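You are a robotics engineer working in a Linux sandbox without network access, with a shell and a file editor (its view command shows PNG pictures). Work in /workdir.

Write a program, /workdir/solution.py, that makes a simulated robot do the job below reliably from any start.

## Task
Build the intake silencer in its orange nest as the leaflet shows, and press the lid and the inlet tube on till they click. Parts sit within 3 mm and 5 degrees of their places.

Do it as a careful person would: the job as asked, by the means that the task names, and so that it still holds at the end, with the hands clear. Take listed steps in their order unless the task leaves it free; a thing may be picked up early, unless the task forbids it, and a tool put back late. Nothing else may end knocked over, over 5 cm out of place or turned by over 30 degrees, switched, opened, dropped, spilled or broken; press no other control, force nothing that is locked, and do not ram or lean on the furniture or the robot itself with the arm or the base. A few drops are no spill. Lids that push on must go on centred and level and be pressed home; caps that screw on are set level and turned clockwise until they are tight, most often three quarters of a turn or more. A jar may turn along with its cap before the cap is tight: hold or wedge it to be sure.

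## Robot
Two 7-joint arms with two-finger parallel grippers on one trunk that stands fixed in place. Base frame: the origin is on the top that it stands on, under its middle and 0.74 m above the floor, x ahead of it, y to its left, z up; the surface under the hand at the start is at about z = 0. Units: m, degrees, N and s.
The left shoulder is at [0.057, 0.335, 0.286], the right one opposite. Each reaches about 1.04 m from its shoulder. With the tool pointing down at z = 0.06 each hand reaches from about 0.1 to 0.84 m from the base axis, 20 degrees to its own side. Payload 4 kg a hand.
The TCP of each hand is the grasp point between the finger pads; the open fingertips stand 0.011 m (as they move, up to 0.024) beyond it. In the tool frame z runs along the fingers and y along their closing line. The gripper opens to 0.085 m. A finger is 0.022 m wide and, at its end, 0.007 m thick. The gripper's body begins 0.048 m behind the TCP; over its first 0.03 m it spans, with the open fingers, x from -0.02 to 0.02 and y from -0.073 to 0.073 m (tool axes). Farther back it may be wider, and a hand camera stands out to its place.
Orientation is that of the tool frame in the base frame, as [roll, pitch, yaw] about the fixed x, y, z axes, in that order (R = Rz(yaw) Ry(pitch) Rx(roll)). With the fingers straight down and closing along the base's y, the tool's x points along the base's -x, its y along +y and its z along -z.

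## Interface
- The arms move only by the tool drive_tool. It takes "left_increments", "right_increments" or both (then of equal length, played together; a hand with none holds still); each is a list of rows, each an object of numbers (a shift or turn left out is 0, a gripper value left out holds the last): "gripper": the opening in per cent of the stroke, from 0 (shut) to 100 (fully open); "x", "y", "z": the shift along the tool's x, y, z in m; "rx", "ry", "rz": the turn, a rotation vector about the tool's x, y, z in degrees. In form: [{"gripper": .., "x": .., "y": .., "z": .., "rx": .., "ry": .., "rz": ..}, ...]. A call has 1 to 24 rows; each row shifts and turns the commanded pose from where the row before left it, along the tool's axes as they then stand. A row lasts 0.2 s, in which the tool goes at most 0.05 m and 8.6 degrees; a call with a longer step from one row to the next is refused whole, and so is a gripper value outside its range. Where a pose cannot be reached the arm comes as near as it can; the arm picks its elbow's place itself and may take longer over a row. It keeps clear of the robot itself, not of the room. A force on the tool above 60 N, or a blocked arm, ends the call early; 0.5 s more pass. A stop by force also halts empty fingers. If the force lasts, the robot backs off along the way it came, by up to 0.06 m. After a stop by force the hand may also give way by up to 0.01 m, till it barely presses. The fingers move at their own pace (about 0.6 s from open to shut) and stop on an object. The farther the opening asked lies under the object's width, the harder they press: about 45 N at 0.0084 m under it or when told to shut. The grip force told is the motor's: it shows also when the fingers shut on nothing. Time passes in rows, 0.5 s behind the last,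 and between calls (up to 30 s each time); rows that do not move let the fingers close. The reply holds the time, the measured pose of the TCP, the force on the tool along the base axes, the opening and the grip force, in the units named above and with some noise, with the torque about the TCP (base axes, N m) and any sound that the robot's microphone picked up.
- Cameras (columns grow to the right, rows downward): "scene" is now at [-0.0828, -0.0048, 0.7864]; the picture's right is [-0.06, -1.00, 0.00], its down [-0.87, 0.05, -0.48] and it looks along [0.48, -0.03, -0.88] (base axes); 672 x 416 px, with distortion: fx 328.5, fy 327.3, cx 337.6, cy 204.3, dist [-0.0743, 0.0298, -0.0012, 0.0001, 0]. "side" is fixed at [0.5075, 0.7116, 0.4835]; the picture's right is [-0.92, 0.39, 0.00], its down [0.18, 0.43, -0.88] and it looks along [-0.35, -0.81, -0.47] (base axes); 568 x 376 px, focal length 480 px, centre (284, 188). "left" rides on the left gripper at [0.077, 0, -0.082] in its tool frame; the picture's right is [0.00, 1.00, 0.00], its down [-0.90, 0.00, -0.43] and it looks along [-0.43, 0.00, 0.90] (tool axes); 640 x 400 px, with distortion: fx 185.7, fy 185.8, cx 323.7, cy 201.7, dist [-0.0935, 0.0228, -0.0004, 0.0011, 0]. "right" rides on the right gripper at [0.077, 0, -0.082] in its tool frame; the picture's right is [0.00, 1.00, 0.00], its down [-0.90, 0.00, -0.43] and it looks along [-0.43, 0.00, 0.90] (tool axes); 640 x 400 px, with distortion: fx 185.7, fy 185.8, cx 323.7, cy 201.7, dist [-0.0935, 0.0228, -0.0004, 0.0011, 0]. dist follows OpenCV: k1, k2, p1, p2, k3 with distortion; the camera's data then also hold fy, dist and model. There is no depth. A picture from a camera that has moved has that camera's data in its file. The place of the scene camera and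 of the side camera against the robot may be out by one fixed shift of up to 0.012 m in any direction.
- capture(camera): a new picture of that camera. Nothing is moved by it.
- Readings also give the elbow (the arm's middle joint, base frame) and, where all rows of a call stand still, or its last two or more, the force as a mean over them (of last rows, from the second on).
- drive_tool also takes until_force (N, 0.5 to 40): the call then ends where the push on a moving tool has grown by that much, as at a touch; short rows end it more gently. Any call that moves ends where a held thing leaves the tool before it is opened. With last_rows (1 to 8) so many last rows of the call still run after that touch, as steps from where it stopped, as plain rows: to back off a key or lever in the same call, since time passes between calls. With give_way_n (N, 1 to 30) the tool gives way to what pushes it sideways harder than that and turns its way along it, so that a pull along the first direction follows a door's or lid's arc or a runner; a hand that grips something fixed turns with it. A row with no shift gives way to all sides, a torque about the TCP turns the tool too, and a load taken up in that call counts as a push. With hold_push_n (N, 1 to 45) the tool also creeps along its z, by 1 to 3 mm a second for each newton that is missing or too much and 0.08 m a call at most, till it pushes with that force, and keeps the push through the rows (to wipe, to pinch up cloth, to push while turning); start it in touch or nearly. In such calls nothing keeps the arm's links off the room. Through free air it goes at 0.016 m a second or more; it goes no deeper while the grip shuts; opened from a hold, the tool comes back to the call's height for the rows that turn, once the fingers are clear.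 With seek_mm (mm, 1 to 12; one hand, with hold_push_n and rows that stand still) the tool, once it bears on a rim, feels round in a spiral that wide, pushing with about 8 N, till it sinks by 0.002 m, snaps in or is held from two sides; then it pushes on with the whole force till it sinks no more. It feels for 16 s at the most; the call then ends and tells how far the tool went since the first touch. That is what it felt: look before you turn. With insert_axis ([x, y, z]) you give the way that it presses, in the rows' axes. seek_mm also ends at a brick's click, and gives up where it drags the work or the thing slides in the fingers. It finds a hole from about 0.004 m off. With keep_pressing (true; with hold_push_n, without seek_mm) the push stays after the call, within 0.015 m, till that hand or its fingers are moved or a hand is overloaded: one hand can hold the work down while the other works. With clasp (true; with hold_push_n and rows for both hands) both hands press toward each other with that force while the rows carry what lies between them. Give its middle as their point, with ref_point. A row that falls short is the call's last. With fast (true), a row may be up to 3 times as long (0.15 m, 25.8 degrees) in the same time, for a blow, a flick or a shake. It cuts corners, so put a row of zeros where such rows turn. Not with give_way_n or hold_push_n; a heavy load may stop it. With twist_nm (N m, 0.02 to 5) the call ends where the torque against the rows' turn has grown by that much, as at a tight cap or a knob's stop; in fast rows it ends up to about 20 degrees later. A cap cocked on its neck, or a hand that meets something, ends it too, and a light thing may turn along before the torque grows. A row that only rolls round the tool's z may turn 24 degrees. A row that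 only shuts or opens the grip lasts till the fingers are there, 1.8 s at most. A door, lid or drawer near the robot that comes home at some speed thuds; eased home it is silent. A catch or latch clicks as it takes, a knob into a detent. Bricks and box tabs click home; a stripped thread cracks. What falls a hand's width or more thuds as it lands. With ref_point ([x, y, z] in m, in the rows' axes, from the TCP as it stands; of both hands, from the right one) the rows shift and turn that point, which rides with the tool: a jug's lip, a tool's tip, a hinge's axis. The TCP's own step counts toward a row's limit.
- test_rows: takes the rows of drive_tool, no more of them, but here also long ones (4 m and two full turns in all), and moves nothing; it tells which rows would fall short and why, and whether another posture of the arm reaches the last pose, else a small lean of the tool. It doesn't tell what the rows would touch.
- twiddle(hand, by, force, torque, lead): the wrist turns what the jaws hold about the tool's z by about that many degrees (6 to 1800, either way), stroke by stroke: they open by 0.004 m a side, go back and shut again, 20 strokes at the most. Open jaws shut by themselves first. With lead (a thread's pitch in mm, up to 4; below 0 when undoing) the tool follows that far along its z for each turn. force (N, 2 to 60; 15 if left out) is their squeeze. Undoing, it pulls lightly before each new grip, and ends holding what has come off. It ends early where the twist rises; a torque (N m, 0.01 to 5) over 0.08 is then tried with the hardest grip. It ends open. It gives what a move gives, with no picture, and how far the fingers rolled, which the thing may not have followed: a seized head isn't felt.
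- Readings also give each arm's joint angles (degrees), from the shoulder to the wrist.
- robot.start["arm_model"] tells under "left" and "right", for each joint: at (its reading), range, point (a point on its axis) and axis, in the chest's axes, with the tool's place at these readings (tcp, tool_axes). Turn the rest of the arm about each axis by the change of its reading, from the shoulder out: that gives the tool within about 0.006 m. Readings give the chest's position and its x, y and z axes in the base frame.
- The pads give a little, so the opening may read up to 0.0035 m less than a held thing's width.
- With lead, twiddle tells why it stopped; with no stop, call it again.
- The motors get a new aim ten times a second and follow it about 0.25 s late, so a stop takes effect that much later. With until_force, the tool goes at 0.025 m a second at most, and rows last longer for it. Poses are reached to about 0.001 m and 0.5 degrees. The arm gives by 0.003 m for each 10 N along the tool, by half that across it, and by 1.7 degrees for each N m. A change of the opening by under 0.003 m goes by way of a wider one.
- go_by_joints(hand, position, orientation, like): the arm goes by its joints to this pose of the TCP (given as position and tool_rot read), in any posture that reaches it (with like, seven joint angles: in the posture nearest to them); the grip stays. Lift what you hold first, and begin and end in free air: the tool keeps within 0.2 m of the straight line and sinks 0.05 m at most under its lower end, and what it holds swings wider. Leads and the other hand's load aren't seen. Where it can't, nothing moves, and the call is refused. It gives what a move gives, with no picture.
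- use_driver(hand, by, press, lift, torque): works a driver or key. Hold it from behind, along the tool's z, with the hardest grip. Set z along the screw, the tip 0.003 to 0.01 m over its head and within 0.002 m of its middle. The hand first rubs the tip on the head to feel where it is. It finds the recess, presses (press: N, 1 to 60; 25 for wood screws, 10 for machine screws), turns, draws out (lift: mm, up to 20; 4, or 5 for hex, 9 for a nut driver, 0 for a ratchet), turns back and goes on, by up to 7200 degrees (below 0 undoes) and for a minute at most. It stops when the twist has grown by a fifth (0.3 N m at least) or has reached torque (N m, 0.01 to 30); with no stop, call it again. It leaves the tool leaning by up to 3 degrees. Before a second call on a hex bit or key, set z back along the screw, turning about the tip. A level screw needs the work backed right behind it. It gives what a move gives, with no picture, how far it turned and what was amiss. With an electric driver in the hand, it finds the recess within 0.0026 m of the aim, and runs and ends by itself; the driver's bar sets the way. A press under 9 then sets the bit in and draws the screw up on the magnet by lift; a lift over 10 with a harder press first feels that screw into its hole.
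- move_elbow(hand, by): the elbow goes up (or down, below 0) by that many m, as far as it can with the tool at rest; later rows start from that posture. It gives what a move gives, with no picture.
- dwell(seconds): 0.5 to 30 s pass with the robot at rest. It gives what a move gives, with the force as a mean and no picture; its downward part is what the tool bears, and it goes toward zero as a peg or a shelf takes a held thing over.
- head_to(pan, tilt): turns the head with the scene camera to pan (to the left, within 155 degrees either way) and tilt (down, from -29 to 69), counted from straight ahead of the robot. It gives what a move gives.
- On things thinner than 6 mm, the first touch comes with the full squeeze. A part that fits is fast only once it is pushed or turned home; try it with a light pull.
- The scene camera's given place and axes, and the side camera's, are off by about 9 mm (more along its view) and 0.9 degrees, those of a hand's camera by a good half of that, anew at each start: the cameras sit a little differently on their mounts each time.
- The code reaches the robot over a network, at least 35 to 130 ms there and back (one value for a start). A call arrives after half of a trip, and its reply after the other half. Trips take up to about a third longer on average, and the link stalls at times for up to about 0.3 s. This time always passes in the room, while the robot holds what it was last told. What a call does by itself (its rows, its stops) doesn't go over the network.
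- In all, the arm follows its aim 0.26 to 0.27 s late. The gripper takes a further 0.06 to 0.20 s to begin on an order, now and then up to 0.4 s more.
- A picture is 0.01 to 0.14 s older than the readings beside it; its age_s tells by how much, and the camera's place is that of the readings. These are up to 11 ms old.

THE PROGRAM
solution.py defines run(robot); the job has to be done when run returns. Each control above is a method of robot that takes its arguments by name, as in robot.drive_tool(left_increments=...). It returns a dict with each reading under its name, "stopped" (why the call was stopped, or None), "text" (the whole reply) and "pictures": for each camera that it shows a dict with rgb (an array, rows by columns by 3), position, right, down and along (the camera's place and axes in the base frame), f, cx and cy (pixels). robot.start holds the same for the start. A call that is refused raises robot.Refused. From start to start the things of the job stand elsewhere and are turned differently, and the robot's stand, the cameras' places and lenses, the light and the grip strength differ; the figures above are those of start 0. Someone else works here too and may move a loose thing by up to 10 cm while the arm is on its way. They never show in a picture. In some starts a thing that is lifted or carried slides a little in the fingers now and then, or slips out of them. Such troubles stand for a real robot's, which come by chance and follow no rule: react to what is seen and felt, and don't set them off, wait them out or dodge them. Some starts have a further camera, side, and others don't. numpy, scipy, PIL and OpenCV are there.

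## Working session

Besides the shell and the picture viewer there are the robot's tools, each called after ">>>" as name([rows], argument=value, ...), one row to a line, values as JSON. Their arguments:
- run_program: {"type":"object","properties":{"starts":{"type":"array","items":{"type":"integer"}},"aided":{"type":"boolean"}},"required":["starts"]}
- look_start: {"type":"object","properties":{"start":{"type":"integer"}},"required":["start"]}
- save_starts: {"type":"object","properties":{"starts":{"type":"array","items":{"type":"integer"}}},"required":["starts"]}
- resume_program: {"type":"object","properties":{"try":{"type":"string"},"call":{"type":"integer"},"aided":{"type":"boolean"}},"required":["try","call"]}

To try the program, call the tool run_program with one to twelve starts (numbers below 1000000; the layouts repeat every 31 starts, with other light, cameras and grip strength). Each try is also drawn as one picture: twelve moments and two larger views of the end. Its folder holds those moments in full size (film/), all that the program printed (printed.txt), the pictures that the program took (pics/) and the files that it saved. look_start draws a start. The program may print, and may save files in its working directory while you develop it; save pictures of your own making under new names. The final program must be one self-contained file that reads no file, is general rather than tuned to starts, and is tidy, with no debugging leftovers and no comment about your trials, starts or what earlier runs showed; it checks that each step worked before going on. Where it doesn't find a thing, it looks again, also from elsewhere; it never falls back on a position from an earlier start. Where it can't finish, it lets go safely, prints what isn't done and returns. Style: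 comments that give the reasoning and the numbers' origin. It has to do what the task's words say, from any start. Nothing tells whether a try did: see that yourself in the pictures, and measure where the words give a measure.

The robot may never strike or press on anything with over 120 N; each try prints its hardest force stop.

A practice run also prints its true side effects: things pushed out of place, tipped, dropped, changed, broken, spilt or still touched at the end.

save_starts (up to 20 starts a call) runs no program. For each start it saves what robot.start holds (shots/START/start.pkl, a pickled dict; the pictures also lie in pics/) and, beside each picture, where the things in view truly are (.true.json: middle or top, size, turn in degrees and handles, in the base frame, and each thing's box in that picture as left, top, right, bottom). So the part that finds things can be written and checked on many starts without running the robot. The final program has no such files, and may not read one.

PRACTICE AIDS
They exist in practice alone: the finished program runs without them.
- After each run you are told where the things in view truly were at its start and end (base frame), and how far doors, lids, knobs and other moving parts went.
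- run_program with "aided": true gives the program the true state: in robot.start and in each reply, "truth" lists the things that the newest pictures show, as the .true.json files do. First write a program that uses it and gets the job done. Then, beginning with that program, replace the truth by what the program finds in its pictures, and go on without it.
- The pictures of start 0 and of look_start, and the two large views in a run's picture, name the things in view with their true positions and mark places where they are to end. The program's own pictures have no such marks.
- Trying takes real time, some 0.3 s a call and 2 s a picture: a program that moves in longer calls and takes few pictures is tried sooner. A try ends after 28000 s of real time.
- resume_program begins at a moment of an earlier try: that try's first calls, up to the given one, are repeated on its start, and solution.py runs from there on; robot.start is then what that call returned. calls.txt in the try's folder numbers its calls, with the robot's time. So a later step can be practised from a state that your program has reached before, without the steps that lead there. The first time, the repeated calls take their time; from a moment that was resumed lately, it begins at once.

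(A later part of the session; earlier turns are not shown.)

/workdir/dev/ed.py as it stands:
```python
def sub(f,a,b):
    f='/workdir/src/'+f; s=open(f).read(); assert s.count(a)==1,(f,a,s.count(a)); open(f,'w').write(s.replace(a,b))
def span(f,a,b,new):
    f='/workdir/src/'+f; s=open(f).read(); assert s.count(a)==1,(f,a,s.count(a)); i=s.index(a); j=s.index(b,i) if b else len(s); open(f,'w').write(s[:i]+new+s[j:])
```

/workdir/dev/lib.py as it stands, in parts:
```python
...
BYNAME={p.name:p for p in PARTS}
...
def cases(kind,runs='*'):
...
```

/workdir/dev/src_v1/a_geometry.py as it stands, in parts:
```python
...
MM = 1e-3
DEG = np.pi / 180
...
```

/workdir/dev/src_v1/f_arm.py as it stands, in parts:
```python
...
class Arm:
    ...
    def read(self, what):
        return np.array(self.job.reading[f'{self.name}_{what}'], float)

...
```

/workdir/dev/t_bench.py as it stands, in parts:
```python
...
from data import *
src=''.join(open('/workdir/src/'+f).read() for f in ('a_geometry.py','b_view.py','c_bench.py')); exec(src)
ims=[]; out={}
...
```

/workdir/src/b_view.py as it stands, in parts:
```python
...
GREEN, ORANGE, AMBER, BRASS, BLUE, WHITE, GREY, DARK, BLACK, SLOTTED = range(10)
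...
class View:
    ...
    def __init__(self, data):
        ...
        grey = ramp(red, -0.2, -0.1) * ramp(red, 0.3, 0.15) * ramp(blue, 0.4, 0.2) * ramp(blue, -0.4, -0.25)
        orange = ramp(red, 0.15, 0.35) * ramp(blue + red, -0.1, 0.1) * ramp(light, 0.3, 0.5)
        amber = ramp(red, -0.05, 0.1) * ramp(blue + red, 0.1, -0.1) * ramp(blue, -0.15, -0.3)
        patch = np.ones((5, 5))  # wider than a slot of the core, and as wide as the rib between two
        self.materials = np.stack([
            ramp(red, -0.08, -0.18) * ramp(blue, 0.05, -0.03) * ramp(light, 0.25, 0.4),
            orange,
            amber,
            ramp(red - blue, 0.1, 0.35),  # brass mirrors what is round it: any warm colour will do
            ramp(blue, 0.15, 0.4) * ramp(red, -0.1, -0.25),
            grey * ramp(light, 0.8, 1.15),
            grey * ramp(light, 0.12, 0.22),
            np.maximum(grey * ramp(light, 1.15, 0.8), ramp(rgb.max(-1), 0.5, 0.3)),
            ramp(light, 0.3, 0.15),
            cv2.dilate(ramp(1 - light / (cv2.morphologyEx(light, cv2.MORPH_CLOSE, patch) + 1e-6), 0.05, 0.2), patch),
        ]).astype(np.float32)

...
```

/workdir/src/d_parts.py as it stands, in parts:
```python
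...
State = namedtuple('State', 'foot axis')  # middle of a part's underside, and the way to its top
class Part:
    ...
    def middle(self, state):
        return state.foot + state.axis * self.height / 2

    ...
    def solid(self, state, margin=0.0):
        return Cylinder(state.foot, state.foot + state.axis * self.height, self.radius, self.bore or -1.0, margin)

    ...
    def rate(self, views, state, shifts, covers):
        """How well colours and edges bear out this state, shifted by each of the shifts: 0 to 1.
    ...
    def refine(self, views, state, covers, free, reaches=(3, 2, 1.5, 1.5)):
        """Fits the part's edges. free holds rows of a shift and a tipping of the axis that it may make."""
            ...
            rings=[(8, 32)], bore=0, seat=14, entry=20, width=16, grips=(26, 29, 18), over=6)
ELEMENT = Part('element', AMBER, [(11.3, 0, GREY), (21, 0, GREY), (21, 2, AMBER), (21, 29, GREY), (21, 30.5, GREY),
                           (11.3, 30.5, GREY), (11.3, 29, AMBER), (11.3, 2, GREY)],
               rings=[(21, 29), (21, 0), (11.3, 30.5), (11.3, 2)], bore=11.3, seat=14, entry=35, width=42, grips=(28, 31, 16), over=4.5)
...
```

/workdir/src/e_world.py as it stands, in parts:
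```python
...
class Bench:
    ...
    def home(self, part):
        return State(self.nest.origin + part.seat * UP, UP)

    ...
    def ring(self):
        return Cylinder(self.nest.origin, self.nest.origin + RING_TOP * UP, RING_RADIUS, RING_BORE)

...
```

```bash
cd /workdir; sed -i 's/BRASS/WARM/g' src/*.py; python3 - <<'EOF'
exec(open('/workdir/dev/ed.py').read())
sub('d_parts.py',"(21, 2, AMBER)","(21, 2, WARM)"); sub('d_parts.py',"(11.3, 29, AMBER)","(11.3, 29, WARM)")
sub('b_view.py',"# brass mirrors what is round it: any warm colour will do","# brass and filter paper take on the colour of what is round them")
EOF
cat > dev/t_grip.py <<'EOF'
exec(open('/workdir/dev/lib.py').read())
np.set_printoptions(precision=1,suppress=True,linewidth=200)
for c,b,vs in cases('grip',sys.argv[1] if len(sys.argv)>1 else '*'):
    part=BYNAME[c['part']]; t=c['truth'][part.name]; st=State(*c['state']); A=c['axes']; y=A[:,1]; side=np.cross(y,st.axis)
    cov=[b.ring()]+[p.solid(b.home(p)) for p in b.seated]
    shifts=-st.axis*np.arange(-2,15)[:,None]*MM; sc=part.rate(vs,st,shifts,cov); s0=State(st.foot+shifts[sc.argmax()],st.axis)
    out=[]
    for free in ([np.r_[3*MM*st.axis,0,0,0],np.r_[.5*MM*y,0,0,0]],[np.r_[3*MM*st.axis,0,0,0],np.r_[.5*MM*y,0,0,0],np.r_[.3*MM*side,0,0,0],np.r_[0,0,0,3*DEG*y]]):
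        s,fit=part.refine(vs,s0,cov,np.array(free),(2,1.5,1.5)); d=part.middle(s)-part.middle(st)
        out.append(f'{np.array([d@st.axis,d@side,d@y])/MM} rot {np.cross(st.axis,s.axis)@y/DEG:.1f} fit {fit:.2f}')
    d=t['centre']-part.middle(st)
    print(f"{part.name:8s}{c['tag']:12s}{c['where']:9s} true {np.array([d@st.axis,d@side])/MM} t{t['tilt']} coarse {sc.argmax()-2} {sc.max():.2f} |",' | '.join(out))
EOF
python3 dev/t_grip.py
```

```text
bowl    010:1#75    pick      true [-8.   0.3] t0 coarse 2 0.67 | [-2.6 -0.   0. ] rot 0.0 fit 0.40 | [-2.6  0.   0. ] rot -1.5 fit 0.40
bowl    010:1#78    set_down  true [-7.   0.3] t91 coarse 4 0.65 | [-3.9 -0.   0.4] rot 0.0 fit 0.33 | [-3.2  0.1  0.3] rot -5.4 fit 0.56
bowl    010:1#108   pick      true [ 0.8 -0.5] t0 coarse 1 0.87 | [-0.9  0.  -0.1] rot 0.0 fit 0.64 | [-1.1  0.2 -0. ] rot -0.5 fit 0.63
bowl    010:1#111   insert    true [-0.3 -0.6] t0 coarse 2 0.85 | [-1.   0.  -0.2] rot 0.0 fit 0.65 | [-1.3  0.3 -0.3] rot -0.7 fit 0.67
bowl    010:1#120   insert    true [ 0.4 -0.6] t0 coarse 3 0.83 | [-3.3  0.  -0.2] rot 0.0 fit 0.32 | [-2.7 -0.2 -0.2] rot 2.1 fit 0.42
bowl    011:0#71    pick      true [ 0.7 -0. ] t0 coarse 1 0.89 | [-0.1  0.   0.2] rot 0.0 fit 0.63 | [ 0.2 -0.3  0.3] rot -1.0 fit 0.76
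bowl    011:0#74    insert    true [-0.1  0.4] t0 coarse 1 0.87 | [-0.1  0.   0.1] rot 0.0 fit 0.61 | [ 0.1 -0.3  0. ] rot -1.0 fit 0.71
bowl    011:0#83    insert    true [0.6 0.3] t0 coarse 0 0.87 | [ 0.1 -0.   0.1] rot 0.0 fit 0.61 | [ 0.6 -0.4  0.2] rot -0.7 fit 0.75
core    011:0#176   pick      true [-0. -0.] t1 coarse 0 0.43 | [-0.7 -0.   0. ] rot 0.0 fit 0.78 | [-0.6 -0.  -0. ] rot -1.1 fit 0.74
core    011:0#179   set_down  true [0.5 0.2] t1 coarse 0 0.41 | [-0.3 -0.   0.1] rot 0.0 fit 0.72 | [-0.3  0.   0.1] rot 0.1 fit 0.72
core    011:0#201   pick      true [-0.   0.2] t0 coarse 1 0.43 | [-0.6 -0.  -0.2] rot 0.0 fit 0.67 | [-0.7  0.  -0.2] rot -0.7 fit 0.77
core    011:0#204   set_down  true [ 0.2 -0.2] t0 coarse 0 0.38 | [-0.1 -0.  -0. ] rot 0.0 fit 0.63 | [-0.1  0.  -0. ] rot -0.6 fit 0.68
core    011:0#229   pick      true [-0.  0.] t2 coarse 0 0.39 | [-0.5  0.   0.6] rot 0.0 fit 0.62 | [-0.5  0.   0.6] rot -0.7 fit 0.68
core    011:0#232   set_down  true [ 0.9 -0.1] t2 coarse 0 0.39 | [-0.8  0.   0.3] rot 0.0 fit 0.60 | [-0.9  0.   0.3] rot -0.5 fit 0.61
core    011:0#257   pick      true [-0.  -0.3] t1 coarse 0 0.46 | [-0.3 -0.   0.3] rot 0.0 fit 0.65 | [-0.4 -0.   0.3] rot -1.2 fit 0.70
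core    011:0#260   set_down  true [0.4 0.6] t2 coarse 0 0.47 | [ 0.  0. -0.] rot 0.0 fit 0.70 | [-0.  0.  0.] rot -1.1 fit 0.70
bowl    011:2#50    pick      true [0.8 0. ] t0 coarse 2 0.91 | [-0.5  0.  -0.5] rot 0.0 fit 0.90 | [-0.2 -0.2 -0.5] rot -0.9 fit 0.94
bowl    011:2#53    insert    true [ 0.4 -0. ] t0 coarse 4 0.87 | [-3.2 -0.  -0.1] rot 0.0 fit 0.48 | [-0.5 -0.2 -0.1] rot -0.5 fit 0.83
bowl    011:2#62    insert    true [1.2 0.1] t0 coarse 2 0.88 | [-0.5  0.  -0.2] rot 0.0 fit 0.76 | [ 0.2 -0.4 -0.3] rot -0.6 fit 0.76
bowl    011:23#71   pick      true [ 0.7 -0.8] t0 coarse 1 0.90 | [-0.2 -0.  -0.6] rot 0.0 fit 0.79 | [-0.1 -0.2 -0.6] rot -0.5 fit 0.82
bowl    011:23#96   pick      true [0.7 0.4] t0 coarse 0 0.88 | [ 0.9  0.  -0.7] rot 0.0 fit 0.70 | [ 0.4  0.4 -0.7] rot -0.3 fit 0.76
bowl    011:23#99   insert    true [0.3 0.3] t0 coarse -1 0.85 | [ 1.2  0.  -0.8] rot 0.0 fit 0.68 | [ 0.8  0.3 -0.8] rot 0.0 fit 0.70
bowl    011:23#105  insert    true [0.6 0.2] t0 coarse 0 0.87 | [ 1.2  0.  -0.5] rot 0.0 fit 0.66 | [ 0.9  0.2 -0.5] rot 0.2 fit 0.66
core    011:23#129  pick      true [ 0.2 -0.1] t91 coarse 1 0.44 | [-0.1  0.  -0.5] rot 0.0 fit 0.69 | [-0.1 -0.  -0.5] rot -0.1 fit 0.71
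core    011:23#132  set_down  true [0.2 0.1] t94 coarse 0 0.37 | [-0.5 -0.  -0.5] rot 0.0 fit 0.57 | [-0.5 -0.  -0.5] rot 0.2 fit 0.58
core    011:23#156  pick      true [ 0.3 -0.7] t90 coarse 0 0.48 | [-0.6  0.   0. ] rot 0.0 fit 0.62 | [-0.5  0.  -0.1] rot 2.5 fit 0.69
core    011:23#160  insert    true [ 0.  -0.3] t1 coarse -2 0.63 | [ 0.6 -0.   0.4] rot 0.0 fit 0.67 | [0.6 0.  0.4] rot -0.0 fit 0.68
core    011:23#168  insert    true [-0.3 -0.5] t1 coarse -1 0.56 | [ 0.3  0.  -0. ] rot 0.0 fit 0.63 | [ 0.3  0.  -0. ] rot 1.0 fit 0.63
element 011:23#195  pick      true [ 0.7 -1.1] t0 coarse 0 0.84 | [ 0.2 -0.  -0.6] rot 0.0 fit 0.74 | [ 0.1  0.1 -0.6] rot -0.6 fit 0.77
element 011:23#198  insert    true [ 0.  -0.8] t0 coarse 0 0.80 | [-0.7 -0.  -0.4] rot 0.0 fit 0.63 | [-0.8  0.2 -0.4] rot -0.3 fit 0.66
element 011:23#207  insert    true [ 0.6 -0.6] t0 coarse 1 0.79 | [-0.8 -0.   0. ] rot 0.0 fit 0.64 | [-1.  0. -0.] rot 0.6 fit 0.62
lid     011:23#236  pick      true [0.8 1. ] t1 coarse -1 0.79 | [ 1.  -0.   0.5] rot 0.0 fit 0.48 | [0.5 0.3 0.6] rot 0.3 fit 0.54
lid     011:23#239  insert    true [0.9 0.7] t1 coarse -1 0.79 | [0.9 0.  0.3] rot 0.0 fit 0.47 | [0.6 0.3 0.4] rot 0.4 fit 0.54
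lid     011:23#249  insert    true [0.9 1.2] t0 coarse -1 0.73 | [ 1.  -0.   0.4] rot 0.0 fit 0.50 | [ 1.  -0.2  0.4] rot 1.0 fit 0.63
tube    011:23#277  pick      true [ 0.  -1.5] t0 coarse 2 0.71 | [-1.6  0.   0.7] rot 0.0 fit 0.76 | [-1.6  0.   0.7] rot -0.1 fit 0.73
tube    011:23#280  insert    true [ 0.2 -0.4] t0 coarse 1 0.76 | [-1.2  0.   0.3] rot 0.0 fit 0.70 | [-0.9  0.   0.3] rot -0.9 fit 0.83
tube    011:23#289  insert    true [-0.3 -1. ] t0 coarse 2 0.70 | [-1.1  0.   0.4] rot 0.0 fit 0.60 | [-1.5 -0.   0.4] rot 1.0 fit 0.62
core    011:24#54   pick      true [ 0.  -1.5] t1 coarse 0 0.60 | [ 0.5  0.  -0.1] rot 0.0 fit 0.81 | [ 0.5 -0.1 -0.1] rot 0.8 fit 0.80
core    011:24#57   set_down  true [-0.5 -1.8] t1 coarse 14 0.50 | [-12.7   0.    0.1] rot 0.0 fit 0.44 | [-12.7   0.   -0.1] rot 0.7 fit 0.45
bowl    011:24#78   pick      true [ 0.7 -1.1] t0 coarse 0 0.85 | [-0.2  0.  -0.6] rot 0.0 fit 0.74 | [-0.3  0.2 -0.6] rot -0.2 fit 0.74
bowl    011:24#81   insert    true [-0.1 -1.5] t0 coarse 0 0.82 | [-0.1  0.   0. ] rot 0.0 fit 0.70 | [-0.2  0.2  0. ] rot -0.4 fit 0.71
bowl    011:24#90   insert    true [ 0.5 -1.2] t1 coarse 1 0.85 | [-0.   0.  -0.2] rot 0.0 fit 0.64 | [ 0.1 -0.2 -0.3] rot 0.2 fit 0.69
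bowl    011:24#93   set_down  true [-0.2 -1.3] t0 coarse 0 0.85 | [ 0.2  0.  -0.1] rot 0.0 fit 0.71 | [ 0.1  0.2 -0.1] rot -0.3 fit 0.74
bowl    011:24#116  pick      true [ 0.7 -1.6] t0 coarse 1 0.90 | [-0.4  0.  -0.3] rot 0.0 fit 0.77 | [-0.3 -0.1 -0.2] rot -0.6 fit 0.80
bowl    011:24#119  insert    true [ 0.5 -0.7] t0 coarse 1 0.88 | [-0.7 -0.   0.1] rot 0.0 fit 0.74 | [-0.4 -0.2  0.1] rot -0.3 fit 0.78
bowl    011:24#128  insert    true [ 0.5 -0.8] t0 coarse 1 0.89 | [-0.5  0.   0.1] rot 0.0 fit 0.75 | [ 0.  -0.3  0.1] rot -0.3 fit 0.79
core    011:24#161  pick      true [-1.  -0.6] t90 coarse -2 0.71 | [2.2 0.  0.4] rot 0.0 fit 0.74 | [ 2.3 -0.   0.3] rot 0.3 fit 0.74
core    011:24#164  set_down  true [-0.9 -0.4] t89 coarse -2 0.71 | [1.9 0.  0.3] rot 0.0 fit 0.60 | [ 2.  -0.   0.3] rot 0.5 fit 0.60
core    011:24#189  pick      true [-0.4 -0.9] t89 coarse 0 0.49 | [ 0.2  0.  -0.4] rot 0.0 fit 0.83 | [ 0.2  0.  -0.4] rot 0.5 fit 0.80
core    011:24#192  insert    true [-1.1 -0.1] t1 coarse 0 0.52 | [-0.3  0.  -0.1] rot 0.0 fit 0.64 | [-0.2 -0.  -0.2] rot -1.0 fit 0.66
core    011:24#199  insert    true [-0.8 -0.7] t1 coarse 0 0.48 | [-0.3 -0.  -0.1] rot 0.0 fit 0.69 | [-0.1 -0.   0. ] rot -1.2 fit 0.64
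element 011:24#226  pick      true [ 0.7 -1. ] t0 coarse 0 0.85 | [-0.  -0.  -0.2] rot 0.0 fit 0.77 | [-0.2  0.1 -0.2] rot -0.1 fit 0.77
element 011:24#229  insert    true [ 0.9 -1.1] t0 coarse -1 0.77 | [-0.2  0.  -0.3] rot 0.0 fit 0.61 | [-0.3  0.1 -0.2] rot -0.1 fit 0.60
element 011:24#237  insert    true [ 0.7 -1.5] t0 coarse 1 0.74 | [-0.8 -0.   0. ] rot 0.0 fit 0.65 | [-0.8  0.   0. ] rot 0.1 fit 0.65
lid     011:24#263  pick      true [ 0.8 -0.4] t0 coarse -1 0.86 | [ 0.8 -0.   0.4] rot 0.0 fit 0.69 | [0.4 0.5 0.4] rot -0.2 fit 0.83
lid     011:24#266  insert    true [ 0.8 -0.1] t0 coarse -1 0.85 | [ 0.6  0.  -0.1] rot 0.0 fit 0.76 | [ 0.4  0.2 -0.1] rot 0.4 fit 0.79
lid     011:24#276  insert    true [ 0.8 -0.6] t0 coarse -1 0.81 | [0.9 0.  0.2] rot 0.0 fit 0.74 | [ 1.  -0.1  0.2] rot 0.7 fit 0.76
tube    011:24#304  pick      true [ 0.  -2.1] t1 coarse 1 0.85 | [-0.6  0.  -0. ] rot 0.0 fit 0.85 | [-0.5 -0.1 -0. ] rot -0.3 fit 0.83
tube    011:24#307  insert    true [ 0.  -2.6] t0 coarse 1 0.83 | [-0.8  0.  -0.3] rot 0.0 fit 0.88 | [-0.7 -0.1 -0.3] rot -0.3 fit 0.88
tube    011:24#316  insert    true [ 0.4 -2.4] t0 coarse 2 0.75 | [-0.7 -0.  -0.1] rot 0.0 fit 0.85 | [-0.5  0.  -0.1] rot -0.8 fit 0.88
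bowl    011:26#54   pick      true [ 0.8 -0.2] t0 coarse 0 0.86 | [-0.2  0.   0.5] rot 0.0 fit 0.70 | [-0.5  0.3  0.5] rot 0.0 fit 0.70
bowl    011:26#57   insert    true [ 0.8 -0. ] t0 coarse 1 0.81 | [-0.4 -0.   0.4] rot 0.0 fit 0.54 | [-0.7  0.4  0.4] rot 0.3 fit 0.61
bowl    011:26#65   insert    true [ 0.5 -0.6] t0 coarse 1 0.82 | [-0.5 -0.   0.6] rot 0.0 fit 0.54 | [-0.6  0.1  0.6] rot 0.5 fit 0.58
core    011:26#103  pick      true [0.  0.4] t3 coarse -1 0.57 | [-0.5  0.  -0.4] rot 0.0 fit 0.58 | [-0.7 -0.  -0.3] rot 1.3 fit 0.63
core    011:26#130  pick      true [0.6 0.8] t90 coarse -1 0.34 | [ 0.6 -0.   0.4] rot 0.0 fit 0.54 | [ 0.8 -0.   0.3] rot 2.2 fit 0.61
core    011:26#133  set_down  true [-0.5  0.3] t90 coarse 0 0.37 | [0.6 0.  0.2] rot 0.0 fit 0.39 | [ 0.5 -0.   0.2] rot 0.4 fit 0.38
core    011:26#161  pick      true [-0.3  0.1] t90 coarse 0 0.49 | [ 0.  0. -0.] rot 0.0 fit 0.70 | [-0.   0.1 -0. ] rot 1.1 fit 0.72
core    011:26#165  set_down  true [0.1 0.1] t3 coarse -1 0.78 | [ 1.1  0.  -0.2] rot 0.0 fit 0.62 | [ 0.9  0.1 -0.3] rot -4.7 fit 0.89
core    011:26#191  pick      true [-0.  -0.3] t0 coarse -1 0.41 | [ 0.3  0.  -0.2] rot 0.0 fit 0.48 | [ 0.1  0.  -0.3] rot -1.4 fit 0.48
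core    011:26#194  insert    true [ 0.3 -0.5] t0 coarse -1 0.55 | [ 0.5 -0.  -0. ] rot 0.0 fit 0.36 | [ 0.4 -0.  -0.1] rot 0.7 fit 0.41
core    011:26#203  insert    true [ 0.  -0.6] t0 coarse -2 0.42 | [ 1.5  0.  -0.1] rot 0.0 fit 0.41 | [ 1.5  0.  -0.2] rot -1.2 fit 0.42
element 011:26#228  pick      true [ 0.8 -1.3] t0 coarse 0 0.87 | [-0.3 -0.  -0.4] rot 0.0 fit 0.73 | [-0.5  0.2 -0.3] rot -0.4 fit 0.73
element 011:26#231  insert    true [ 0.7 -1.2] t0 coarse 0 0.78 | [-1.5  0.  -0.5] rot 0.0 fit 0.60 | [-1.4  0.3 -0.6] rot -0.7 fit 0.60
element 011:26#237  insert    true [ 0.3 -1.5] t0 coarse 1 0.81 | [-1.9  0.  -0.3] rot 0.0 fit 0.67 | [-2.   0.  -0.3] rot 0.4 fit 0.66
element 011:26#240  set_down  true [ 1.  -1.8] t0 coarse 1 0.86 | [-1.1  0.  -0.6] rot 0.0 fit 0.71 | [-1.5  0.3 -0.6] rot -0.4 fit 0.77
element 011:26#262  pick      true [ 0.8 -1.6] t1 coarse 0 0.85 | [-0.4 -0.  -0.5] rot 0.0 fit 0.73 | [-0.5  0.1 -0.5] rot 0.0 fit 0.73
element 011:26#265  insert    true [-0.  -1.3] t0 coarse 0 0.77 | [-0.7  0.  -0.4] rot 0.0 fit 0.55 | [-0.8  0.2 -0.4] rot -0.2 fit 0.57
element 011:26#274  insert    true [ 1.1 -1.3] t0 coarse 1 0.77 | [-1.2  0.   0. ] rot 0.0 fit 0.53 | [-1.3  0.1 -0.1] rot 1.2 fit 0.60
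lid     011:26#316  pick      true [0.7 1.2] t0 coarse -1 0.89 | [ 0.7 -0.  -0.1] rot 0.0 fit 0.50 | [ 0.3  0.5 -0. ] rot 0.7 fit 0.70
lid     011:26#319  insert    true [-6.9  1.3] t0 coarse 7 0.69 | [-6.4 -0.  -0.3] rot 0.0 fit 0.53 | [-6.7  0.7 -0.4] rot 1.5 fit 0.75
lid     011:26#325  insert    true [-3.4  1.5] t0 coarse 4 0.83 | [-3.1 -0.  -0.4] rot 0.0 fit 0.60 | [-3.2  0.2 -0.3] rot 1.5 fit 0.78
lid     011:26#328  set_down  true [-3.6  1.8] t1 coarse 3 0.80 | [-3.1 -0.  -0.3] rot 0.0 fit 0.49 | [-3.3  0.5 -0.2] rot 1.7 fit 0.72
lid     011:26#354  pick      true [0.3 1.1] t0 coarse -1 0.80 | [ 0.9 -0.  -0.6] rot 0.0 fit 0.45 | [ 0.7  0.2 -0.5] rot 1.7 fit 0.66
lid     011:26#357  insert    true [-0.5  0.5] t1 coarse -1 0.83 | [ 0.5 -0.  -0.2] rot 0.0 fit 0.48 | [ 0.2  0.4 -0.4] rot 1.4 fit 0.71
lid     011:26#367  insert    true [0.5 1.5] t0 coarse -1 0.81 | [ 1.1 -0.  -0.5] rot 0.0 fit 0.46 | [ 0.9  0.3 -0.4] rot 1.8 fit 0.72
tube    011:26#393  pick      true [0.  1.3] t1 coarse -2 0.74 | [ 1.5  0.  -0. ] rot 0.0 fit 0.45 | [ 2.4 -0.   0.1] rot -3.5 fit 0.97
tube    011:26#396  insert    true [-0.1  1.3] t0 coarse -2 0.68 | [ 1.6 -0.   0. ] rot 0.0 fit 0.50 | [2.  0.  0.1] rot -1.7 fit 0.66
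tube    011:26#406  insert    true [-0.8  1.4] t0 coarse -2 0.68 | [ 1.1 -0.  -0.1] rot 0.0 fit 0.75 | [ 0.6  0.  -0.1] rot 2.1 fit 0.95
bowl    011:28#57   pick      true [ 0.7 -0.6] t0 coarse 0 0.86 | [-0.2 -0.  -0.3] rot 0.0 fit 0.69 | [-0.3  0.1 -0.3] rot -0.3 fit 0.69
bowl    011:28#60   insert    true [ 0.5 -1. ] t0 coarse 0 0.88 | [-0.2  0.  -0.1] rot 0.0 fit 0.63 | [-0.  -0.1 -0.1] rot 0.2 fit 0.65
bowl    011:28#69   insert    true [1.1 0. ] t0 coarse 0 0.88 | [-0.1  0.  -0.1] rot 0.0 fit 0.69 | [-0.  -0.1 -0.2] rot 0.2 fit 0.69
```

```bash
cd /workdir; ls; wc -l src/*; ls dev; ls runs | tail -20
```

```text
dev
pics
runs
shots
solution.py
src
start0
  124 src/a_geometry.py
  144 src/b_view.py
  159 src/c_bench.py
  164 src/d_parts.py
  198 src/e_world.py
  266 src/f_arm.py
  472 src/g_job.py
 1527 total
base.py
bench.pkl
bench2_0.pkl
bench2_1.pkl
build.sh
cal0.py
cal1.py
cal5.pkl
cases
cases.py
col.py
data.py
ed.py
geo.py
hooks.py
kin.py
lib.py
mock.py
prof.py
ringfit.py
rz.py
sheet.py
src_v1
t_bench.py
t_close.py
t_grip.py
t_head.py
t_hov.py
t_score.py
truthhooks.py
003_start24
004_start0
005_start0
006_start0
007_start0
008_start0
010_start1
011_start0
011_start2
011_start23
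011_start24
011_start26
011_start28
```

```bash
cd /workdir; cat src/a_geometry.py src/b_view.py
```

```text
"""Builds the intake silencer in its nest: bowl, core, element, lid, inlet tube.

The head camera finds the nest, the leaflet and the wall. Each hand camera is calibrated on the
nest and then measures the parts, which are all bodies of revolution. Every move is first played
through on a model of the arm and the bench. Each part goes round one loop (look, grip, carry,
feel into place, look) until a picture shows it seated, so a part that was moved, slid or fell is
simply found again. Lengths are in metres and angles in radians unless a name says otherwise.
"""
import copy
import functools
import itertools
from collections import namedtuple

import cv2
import numpy as np
from scipy.optimize import least_squares
from scipy.spatial.transform import Rotation

MM = 1e-3
DEG = np.pi / 180
UP = np.array([0.0, 0.0, 1.0])
HANDS = ('left', 'right')


class Stuck(Exception):
    """The job cannot go on."""


class Upset(Exception):
    """A step went wrong in a way that a fresh look and another attempt may mend."""


# ------------------------------------------------------------------------------------ geometry

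def norm(v):
    return np.linalg.norm(v, axis=-1)


def unit(v):
    return v / np.maximum(norm(v), 1e-12)[..., None]


def heading(angle):
    return np.stack([np.cos(angle), np.sin(angle), np.zeros_like(angle)], -1)


def spin(angle):
    """Matrix of a turn about the vertical."""
    return Rotation.from_rotvec(UP * angle).as_matrix()


def wrap(angle):
    return (angle + np.pi) % (2 * np.pi) - np.pi


def angle_between(a, b):
    return np.arccos(np.clip((unit(a) * unit(b)).sum(-1), -1, 1))


def ramp(value, low, high):
    return np.clip((value - low) / (high - low), 0, 1)


def grid(*axes):
    """Every combination of the given values, one to a row."""
    return np.stack(np.meshgrid(*axes, indexing='ij'), -1).reshape(-1, len(axes)).astype(float)


def axes_along(axis):
    """Some right-handed axes whose third is the given one."""
    side = unit(np.cross(axis, UP if abs(axis[2]) < 0.7 else [1, 0, 0]))
    return np.c_[side, np.cross(axis, side), axis]


def tool_axes(pose):
    """Tool axes (as columns) of poses [x, y, z, yaw, lean].

    The fingers always close along a level line, so five numbers are enough. At yaw 0 the camera
    is on the robot's side of the hand; a positive lean tips the hand so that the camera is on top.
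    """
    out, lean = heading(pose[..., 3]), pose[..., 4, None]
    x = -out * np.cos(lean) + UP * np.sin(lean)
    z = -out * np.sin(lean) - UP * np.cos(lean)
    return np.stack([x, np.cross(z, x), z], -1)


class Block:
    """A convex solid, given by outward normals and a point on each face."""

    def __init__(self, normals, points, margin=0.0):
        self.normals = np.float32(normals)
        self.offsets = np.float32((self.normals * points).sum(1) + margin)[:, None]

    def distance(self, columns):
        return (self.normals @ columns - self.offsets).max(0)


def box(origin, yaw, low, high, margin=0.0):
    axes = spin(yaw).T
    corners = origin + np.array([low] * 3 + [high] * 3) @ axes
    return Block(np.r_[-axes, axes], corners, margin)


class Cylinder:
    """A rod from foot to top, or a sleeve if it has a bore."""

    def __init__(self, foot, top, radius, bore=-1.0, margin=0.0):
        along = np.subtract(top, foot)
        self.foot, self.axes = np.float32(foot)[:, None], np.float32(axes_along(unit(along)).T)
        self.length, self.radius, self.bore, self.margin = map(float, (norm(along), radius, bore, margin))

    def distance(self, columns):
        x, y, along = self.axes @ (columns - self.foot)
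        across = np.sqrt(x * x + y * y)
        side, end = np.maximum(across - self.radius, self.bore - across), np.maximum(-along, along - self.length)
        return np.where((side > 0) & (end > 0), np.sqrt(side * side + end * end), np.maximum(side, end)) - self.margin


def clearance(solids, points):
    """Distance from each point to the nearest of the solids; negative inside one."""
    columns = np.ascontiguousarray(points.reshape(-1, 3).T, np.float32)
    return functools.reduce(np.minimum, (solid.distance(columns) for solid in solids)).reshape(points.shape[:-1])


# ------------------------------------------------------------------------------------ pictures

GREEN, ORANGE, AMBER, WARM, BLUE, WHITE, GREY, DARK, BLACK, SLOTTED = range(10)
MAT_COLOUR = np.float32([0.71, 1.0, 0.85])  # red, green and blue of the mat against white paper
PEDESTAL = 20  # added to pixel values, it makes that ratio the same at any exposure


class View:
    """One picture with its camera, its colours sorted into the materials of the job."""

    def __init__(self, data):
        self.focal = np.array([data['f'], data.get('fy', data['f'])])
        self.centre = np.array([data['cx'], data['cy']])
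        self.lens = np.array(data.get('dist', np.zeros(5)), float)
        self.position = np.array(data['position'], float)
        self.axes = Rotation.from_matrix(np.c_[data['right'], data['down'], data['along']]).as_matrix()
        self.usable = np.ones(data['rgb'].shape[:2], np.float32)

        # The mat fills much of any picture, so it is the reference for exposure and colour cast.
        rgb = cv2.GaussianBlur(data['rgb'].astype(np.float32), (0, 0), 0.5)
        mat = (rgb[..., 1] > 1.2 * rgb[..., 0]) & (rgb[..., 1] > 1.05 * rgb[..., 2])
        reference = np.median(rgb[mat] if mat.mean() > 0.02 else rgb.reshape(-1, 3), axis=0)
        level = reference[1] + 1
        balance = (level + PEDESTAL) * MAT_COLOUR / (reference + PEDESTAL)
        rgb = np.maximum((rgb + PEDESTAL) * balance - PEDESTAL, 0) / level
        self.tone = np.sqrt(rgb + 0.05)
        light = rgb.mean(-1)
        red = (rgb[..., 0] - rgb[..., 1]) / (light + 0.15)
        blue = (rgb[..., 2] - rgb[..., 1]) / (light + 0.15)
        grey = ramp(red, -0.2, -0.1) * ramp(red, 0.3, 0.15) * ramp(blue, 0.4, 0.2) * ramp(blue, -0.4, -0.25)
        orange = ramp(red, 0.15, 0.35) * ramp(blue + red, -0.1, 0.1) * ramp(light, 0.3, 0.5)
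        amber = ramp(red, -0.05, 0.1) * ramp(blue + red, 0.1, -0.1) * ramp(blue, -0.15, -0.3)
        patch = np.ones((5, 5))  # wider than a slot of the core, and as wide as the rib between two
        self.materials = np.stack([
            ramp(red, -0.08, -0.18) * ramp(blue, 0.05, -0.03) * ramp(light, 0.25, 0.4),
            orange,
            amber,
            ramp(red - blue, 0.1, 0.35),  # brass and filter paper take on the colour of what is round them
            ramp(blue, 0.15, 0.4) * ramp(red, -0.1, -0.25),
            grey * ramp(light, 0.8, 1.15),
            grey * ramp(light, 0.12, 0.22),
            np.maximum(grey * ramp(light, 1.15, 0.8), ramp(rgb.max(-1), 0.5, 0.3)),
            ramp(light, 0.3, 0.15),
            cv2.dilate(ramp(1 - light / (cv2.morphologyEx(light, cv2.MORPH_CLOSE, patch) + 1e-6), 0.05, 0.2), patch),
        ]).astype(np.float32)

        # The direction of the edge at each pixel, as cosine and sine of twice its normal's angle. Slopes
        # under 0.02 a pixel fade out: those are grain and soft shadows.
        dx, dy = (cv2.Sobel(self.tone, -1, *order, scale=1 / 8) for order in ((1, 0), (0, 1)))
        xx, yy, xy = (cv2.GaussianBlur((a * b).sum(-1), (0, 0), 0.6) for a, b in ((dx, dx), (dy, dy), (dx, dy)))
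        self.edges = np.stack([xx - yy, 2 * xy], -1) / (xx + yy + 0.02 ** 2)[..., None]

    def remounted(self, mount):
        """The same picture with the camera shifted and turned by mount, in its own axes."""
        view = copy.copy(self)
        view.position = self.position + self.axes @ mount[:3]
        view.axes = self.axes @ Rotation.from_rotvec(mount[3:]).as_matrix()
        return view

    def project(self, points):
        local = (points - self.position) @ self.axes
        depth = np.maximum(local[..., 2], 1e-3)
        x, y = local[..., 0] / depth, local[..., 1] / depth
        k1, k2, p1, p2, k3 = self.lens
        r2 = np.minimum(x * x + y * y, 6.0)  # beyond the picture's corners the lens model folds back
        radial = 1 + r2 * (k1 + r2 * (k2 + r2 * k3))
        bent = np.stack([x * (radial + 2 * p1 * y + 2 * p2 * x) + p2 * r2,
                         y * (radial + 2 * p1 * y + 2 * p2 * x) + p1 * r2], -1)
        return np.clip(bent * self.focal + self.centre, -2000, 2000)

    def project_lines(self, points, tangents):
        """Pixels of points on some lines, and the lines' normals in the picture."""
        pixels = self.project(points)
        return pixels, unit(self.project(points + 0.1 * MM * tangents) - pixels)[:, ::-1] * [1, -1]

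    def edge_along(self, pixels, normals):
        """1 where a clear edge has this normal, -1 where one runs across, about 0 elsewhere."""
        x, y = normals.T
        return (sample(self.edges, pixels) * np.c_[x * x - y * y, 2 * x * y]).sum(-1)

    def plan_view(self, image, corner, size, step):
        """An image of this view laid on the level plane through corner; rows run along x."""
        cells = grid(np.arange(size), np.arange(size), [0]).reshape(size, size, 3)
        return sample(image, self.project(corner + step * cells))


def sample(image, pixels, method=cv2.INTER_LINEAR):
    """Interpolated values of an image at pixels of any array shape; zero outside the picture."""
    flat = pixels.reshape(-1, 2).astype(np.float32)
    padded = np.pad(flat, ((0, 256 - len(flat) % 256), (0, 0))).reshape(-1, 256, 2)
    values = cv2.remap(image, padded, None, method).reshape(-1, *image.shape[2:])
    return values[:len(flat)].reshape(pixels.shape[:-1] + image.shape[2:])


def find_edges(view, points, tangents, reach):
    """The colour edge nearest to each model point: its pixel, its normal and whether it was found."""
    pixels, normals = view.project_lines(points, tangents)
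    along = normals[:, ::-1] * [-1, 1]
    steps = np.arange(-reach - 0.75, reach + 0.8, 0.25)
    line = pixels[:, None] + steps[:, None] * normals[:, None]
    tones = np.mean([sample(view.tone, line + side * along[:, None], cv2.INTER_CUBIC) for side in (-0.7, 0, 0.7)], 0)
    strength, steps = norm(tones[:, 4:] - tones[:, :-4]), steps[2:-2]
    before, here, after = strength[:, :-2], strength[:, 1:-1], strength[:, 2:]
    peaks = here * (here >= before) * (here > after) * np.exp(-0.5 * (steps[1:-1] / reach) ** 2)
    best = np.arange(len(points)), peaks.argmax(1)
    vertex = 0.5 * (after - before)[best] / np.maximum((2 * here - before - after)[best], 1e-6)
    shift = steps[1:-1][best[1]] + 0.25 * np.clip(vertex, -0.5, 0.5)
    edges = pixels + shift[:, None] * normals
    clear = (peaks[best] > 0.035) & (view.edge_along(edges, normals) > 0.2)  # 0.035: about twice the grain
    return edges, normals, clear & (sample(view.usable, pixels) > 0.99)


def fit_edges(guess, spread, place, outline, reaches):
    """Adjusts some numbers until a model's edges lie on the edges in the pictures.

    place(x) gives the views and the model's origin and axes; outline(view, origin, axes) gives the
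    points and tangents, in the model's axes, that a view should show. spread is how far each number
    may be off. Returns the numbers and the share of the outline that has an edge within 0.7 pixel.
    """
    x = np.array(guess, float)
    for reach in reaches:
        views, origin, axes = place(x)
        marks, total = [], 0
        for view in views:
            points, tangents = outline(view, origin, axes)
            world = origin + points @ axes.T
            pixels, normals, found = find_edges(view, world, tangents @ axes.T, reach)
            marks.append((points[found], pixels[found], normals[found]))
            total += (sample(view.usable, view.project(world)) > 0.99).sum()

        def misses(trial):
            views, origin, axes = place(trial)
            return np.concatenate([((view.project(origin + points @ axes.T) - pixels) * normals).sum(1)
                                   for view, (points, pixels, normals) in zip(views, marks)])

        miss = misses(x)
        slopes = np.stack([(misses(x + 1e-3 * step) - miss) / 1e-3 for step in np.diag(spread)], 1)
        for _ in range(4):
            weighted = slopes.T / (1 + (4 * miss / reach) ** 2)  # Cauchy weights drop foreign edges
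            x = x - spread * np.linalg.solve(weighted @ slopes + np.eye(len(x)), weighted @ miss + (x - guess) / spread)
            miss = misses(x)
    return x, (np.abs(miss) < 0.7).sum() / max(total, 20)
```

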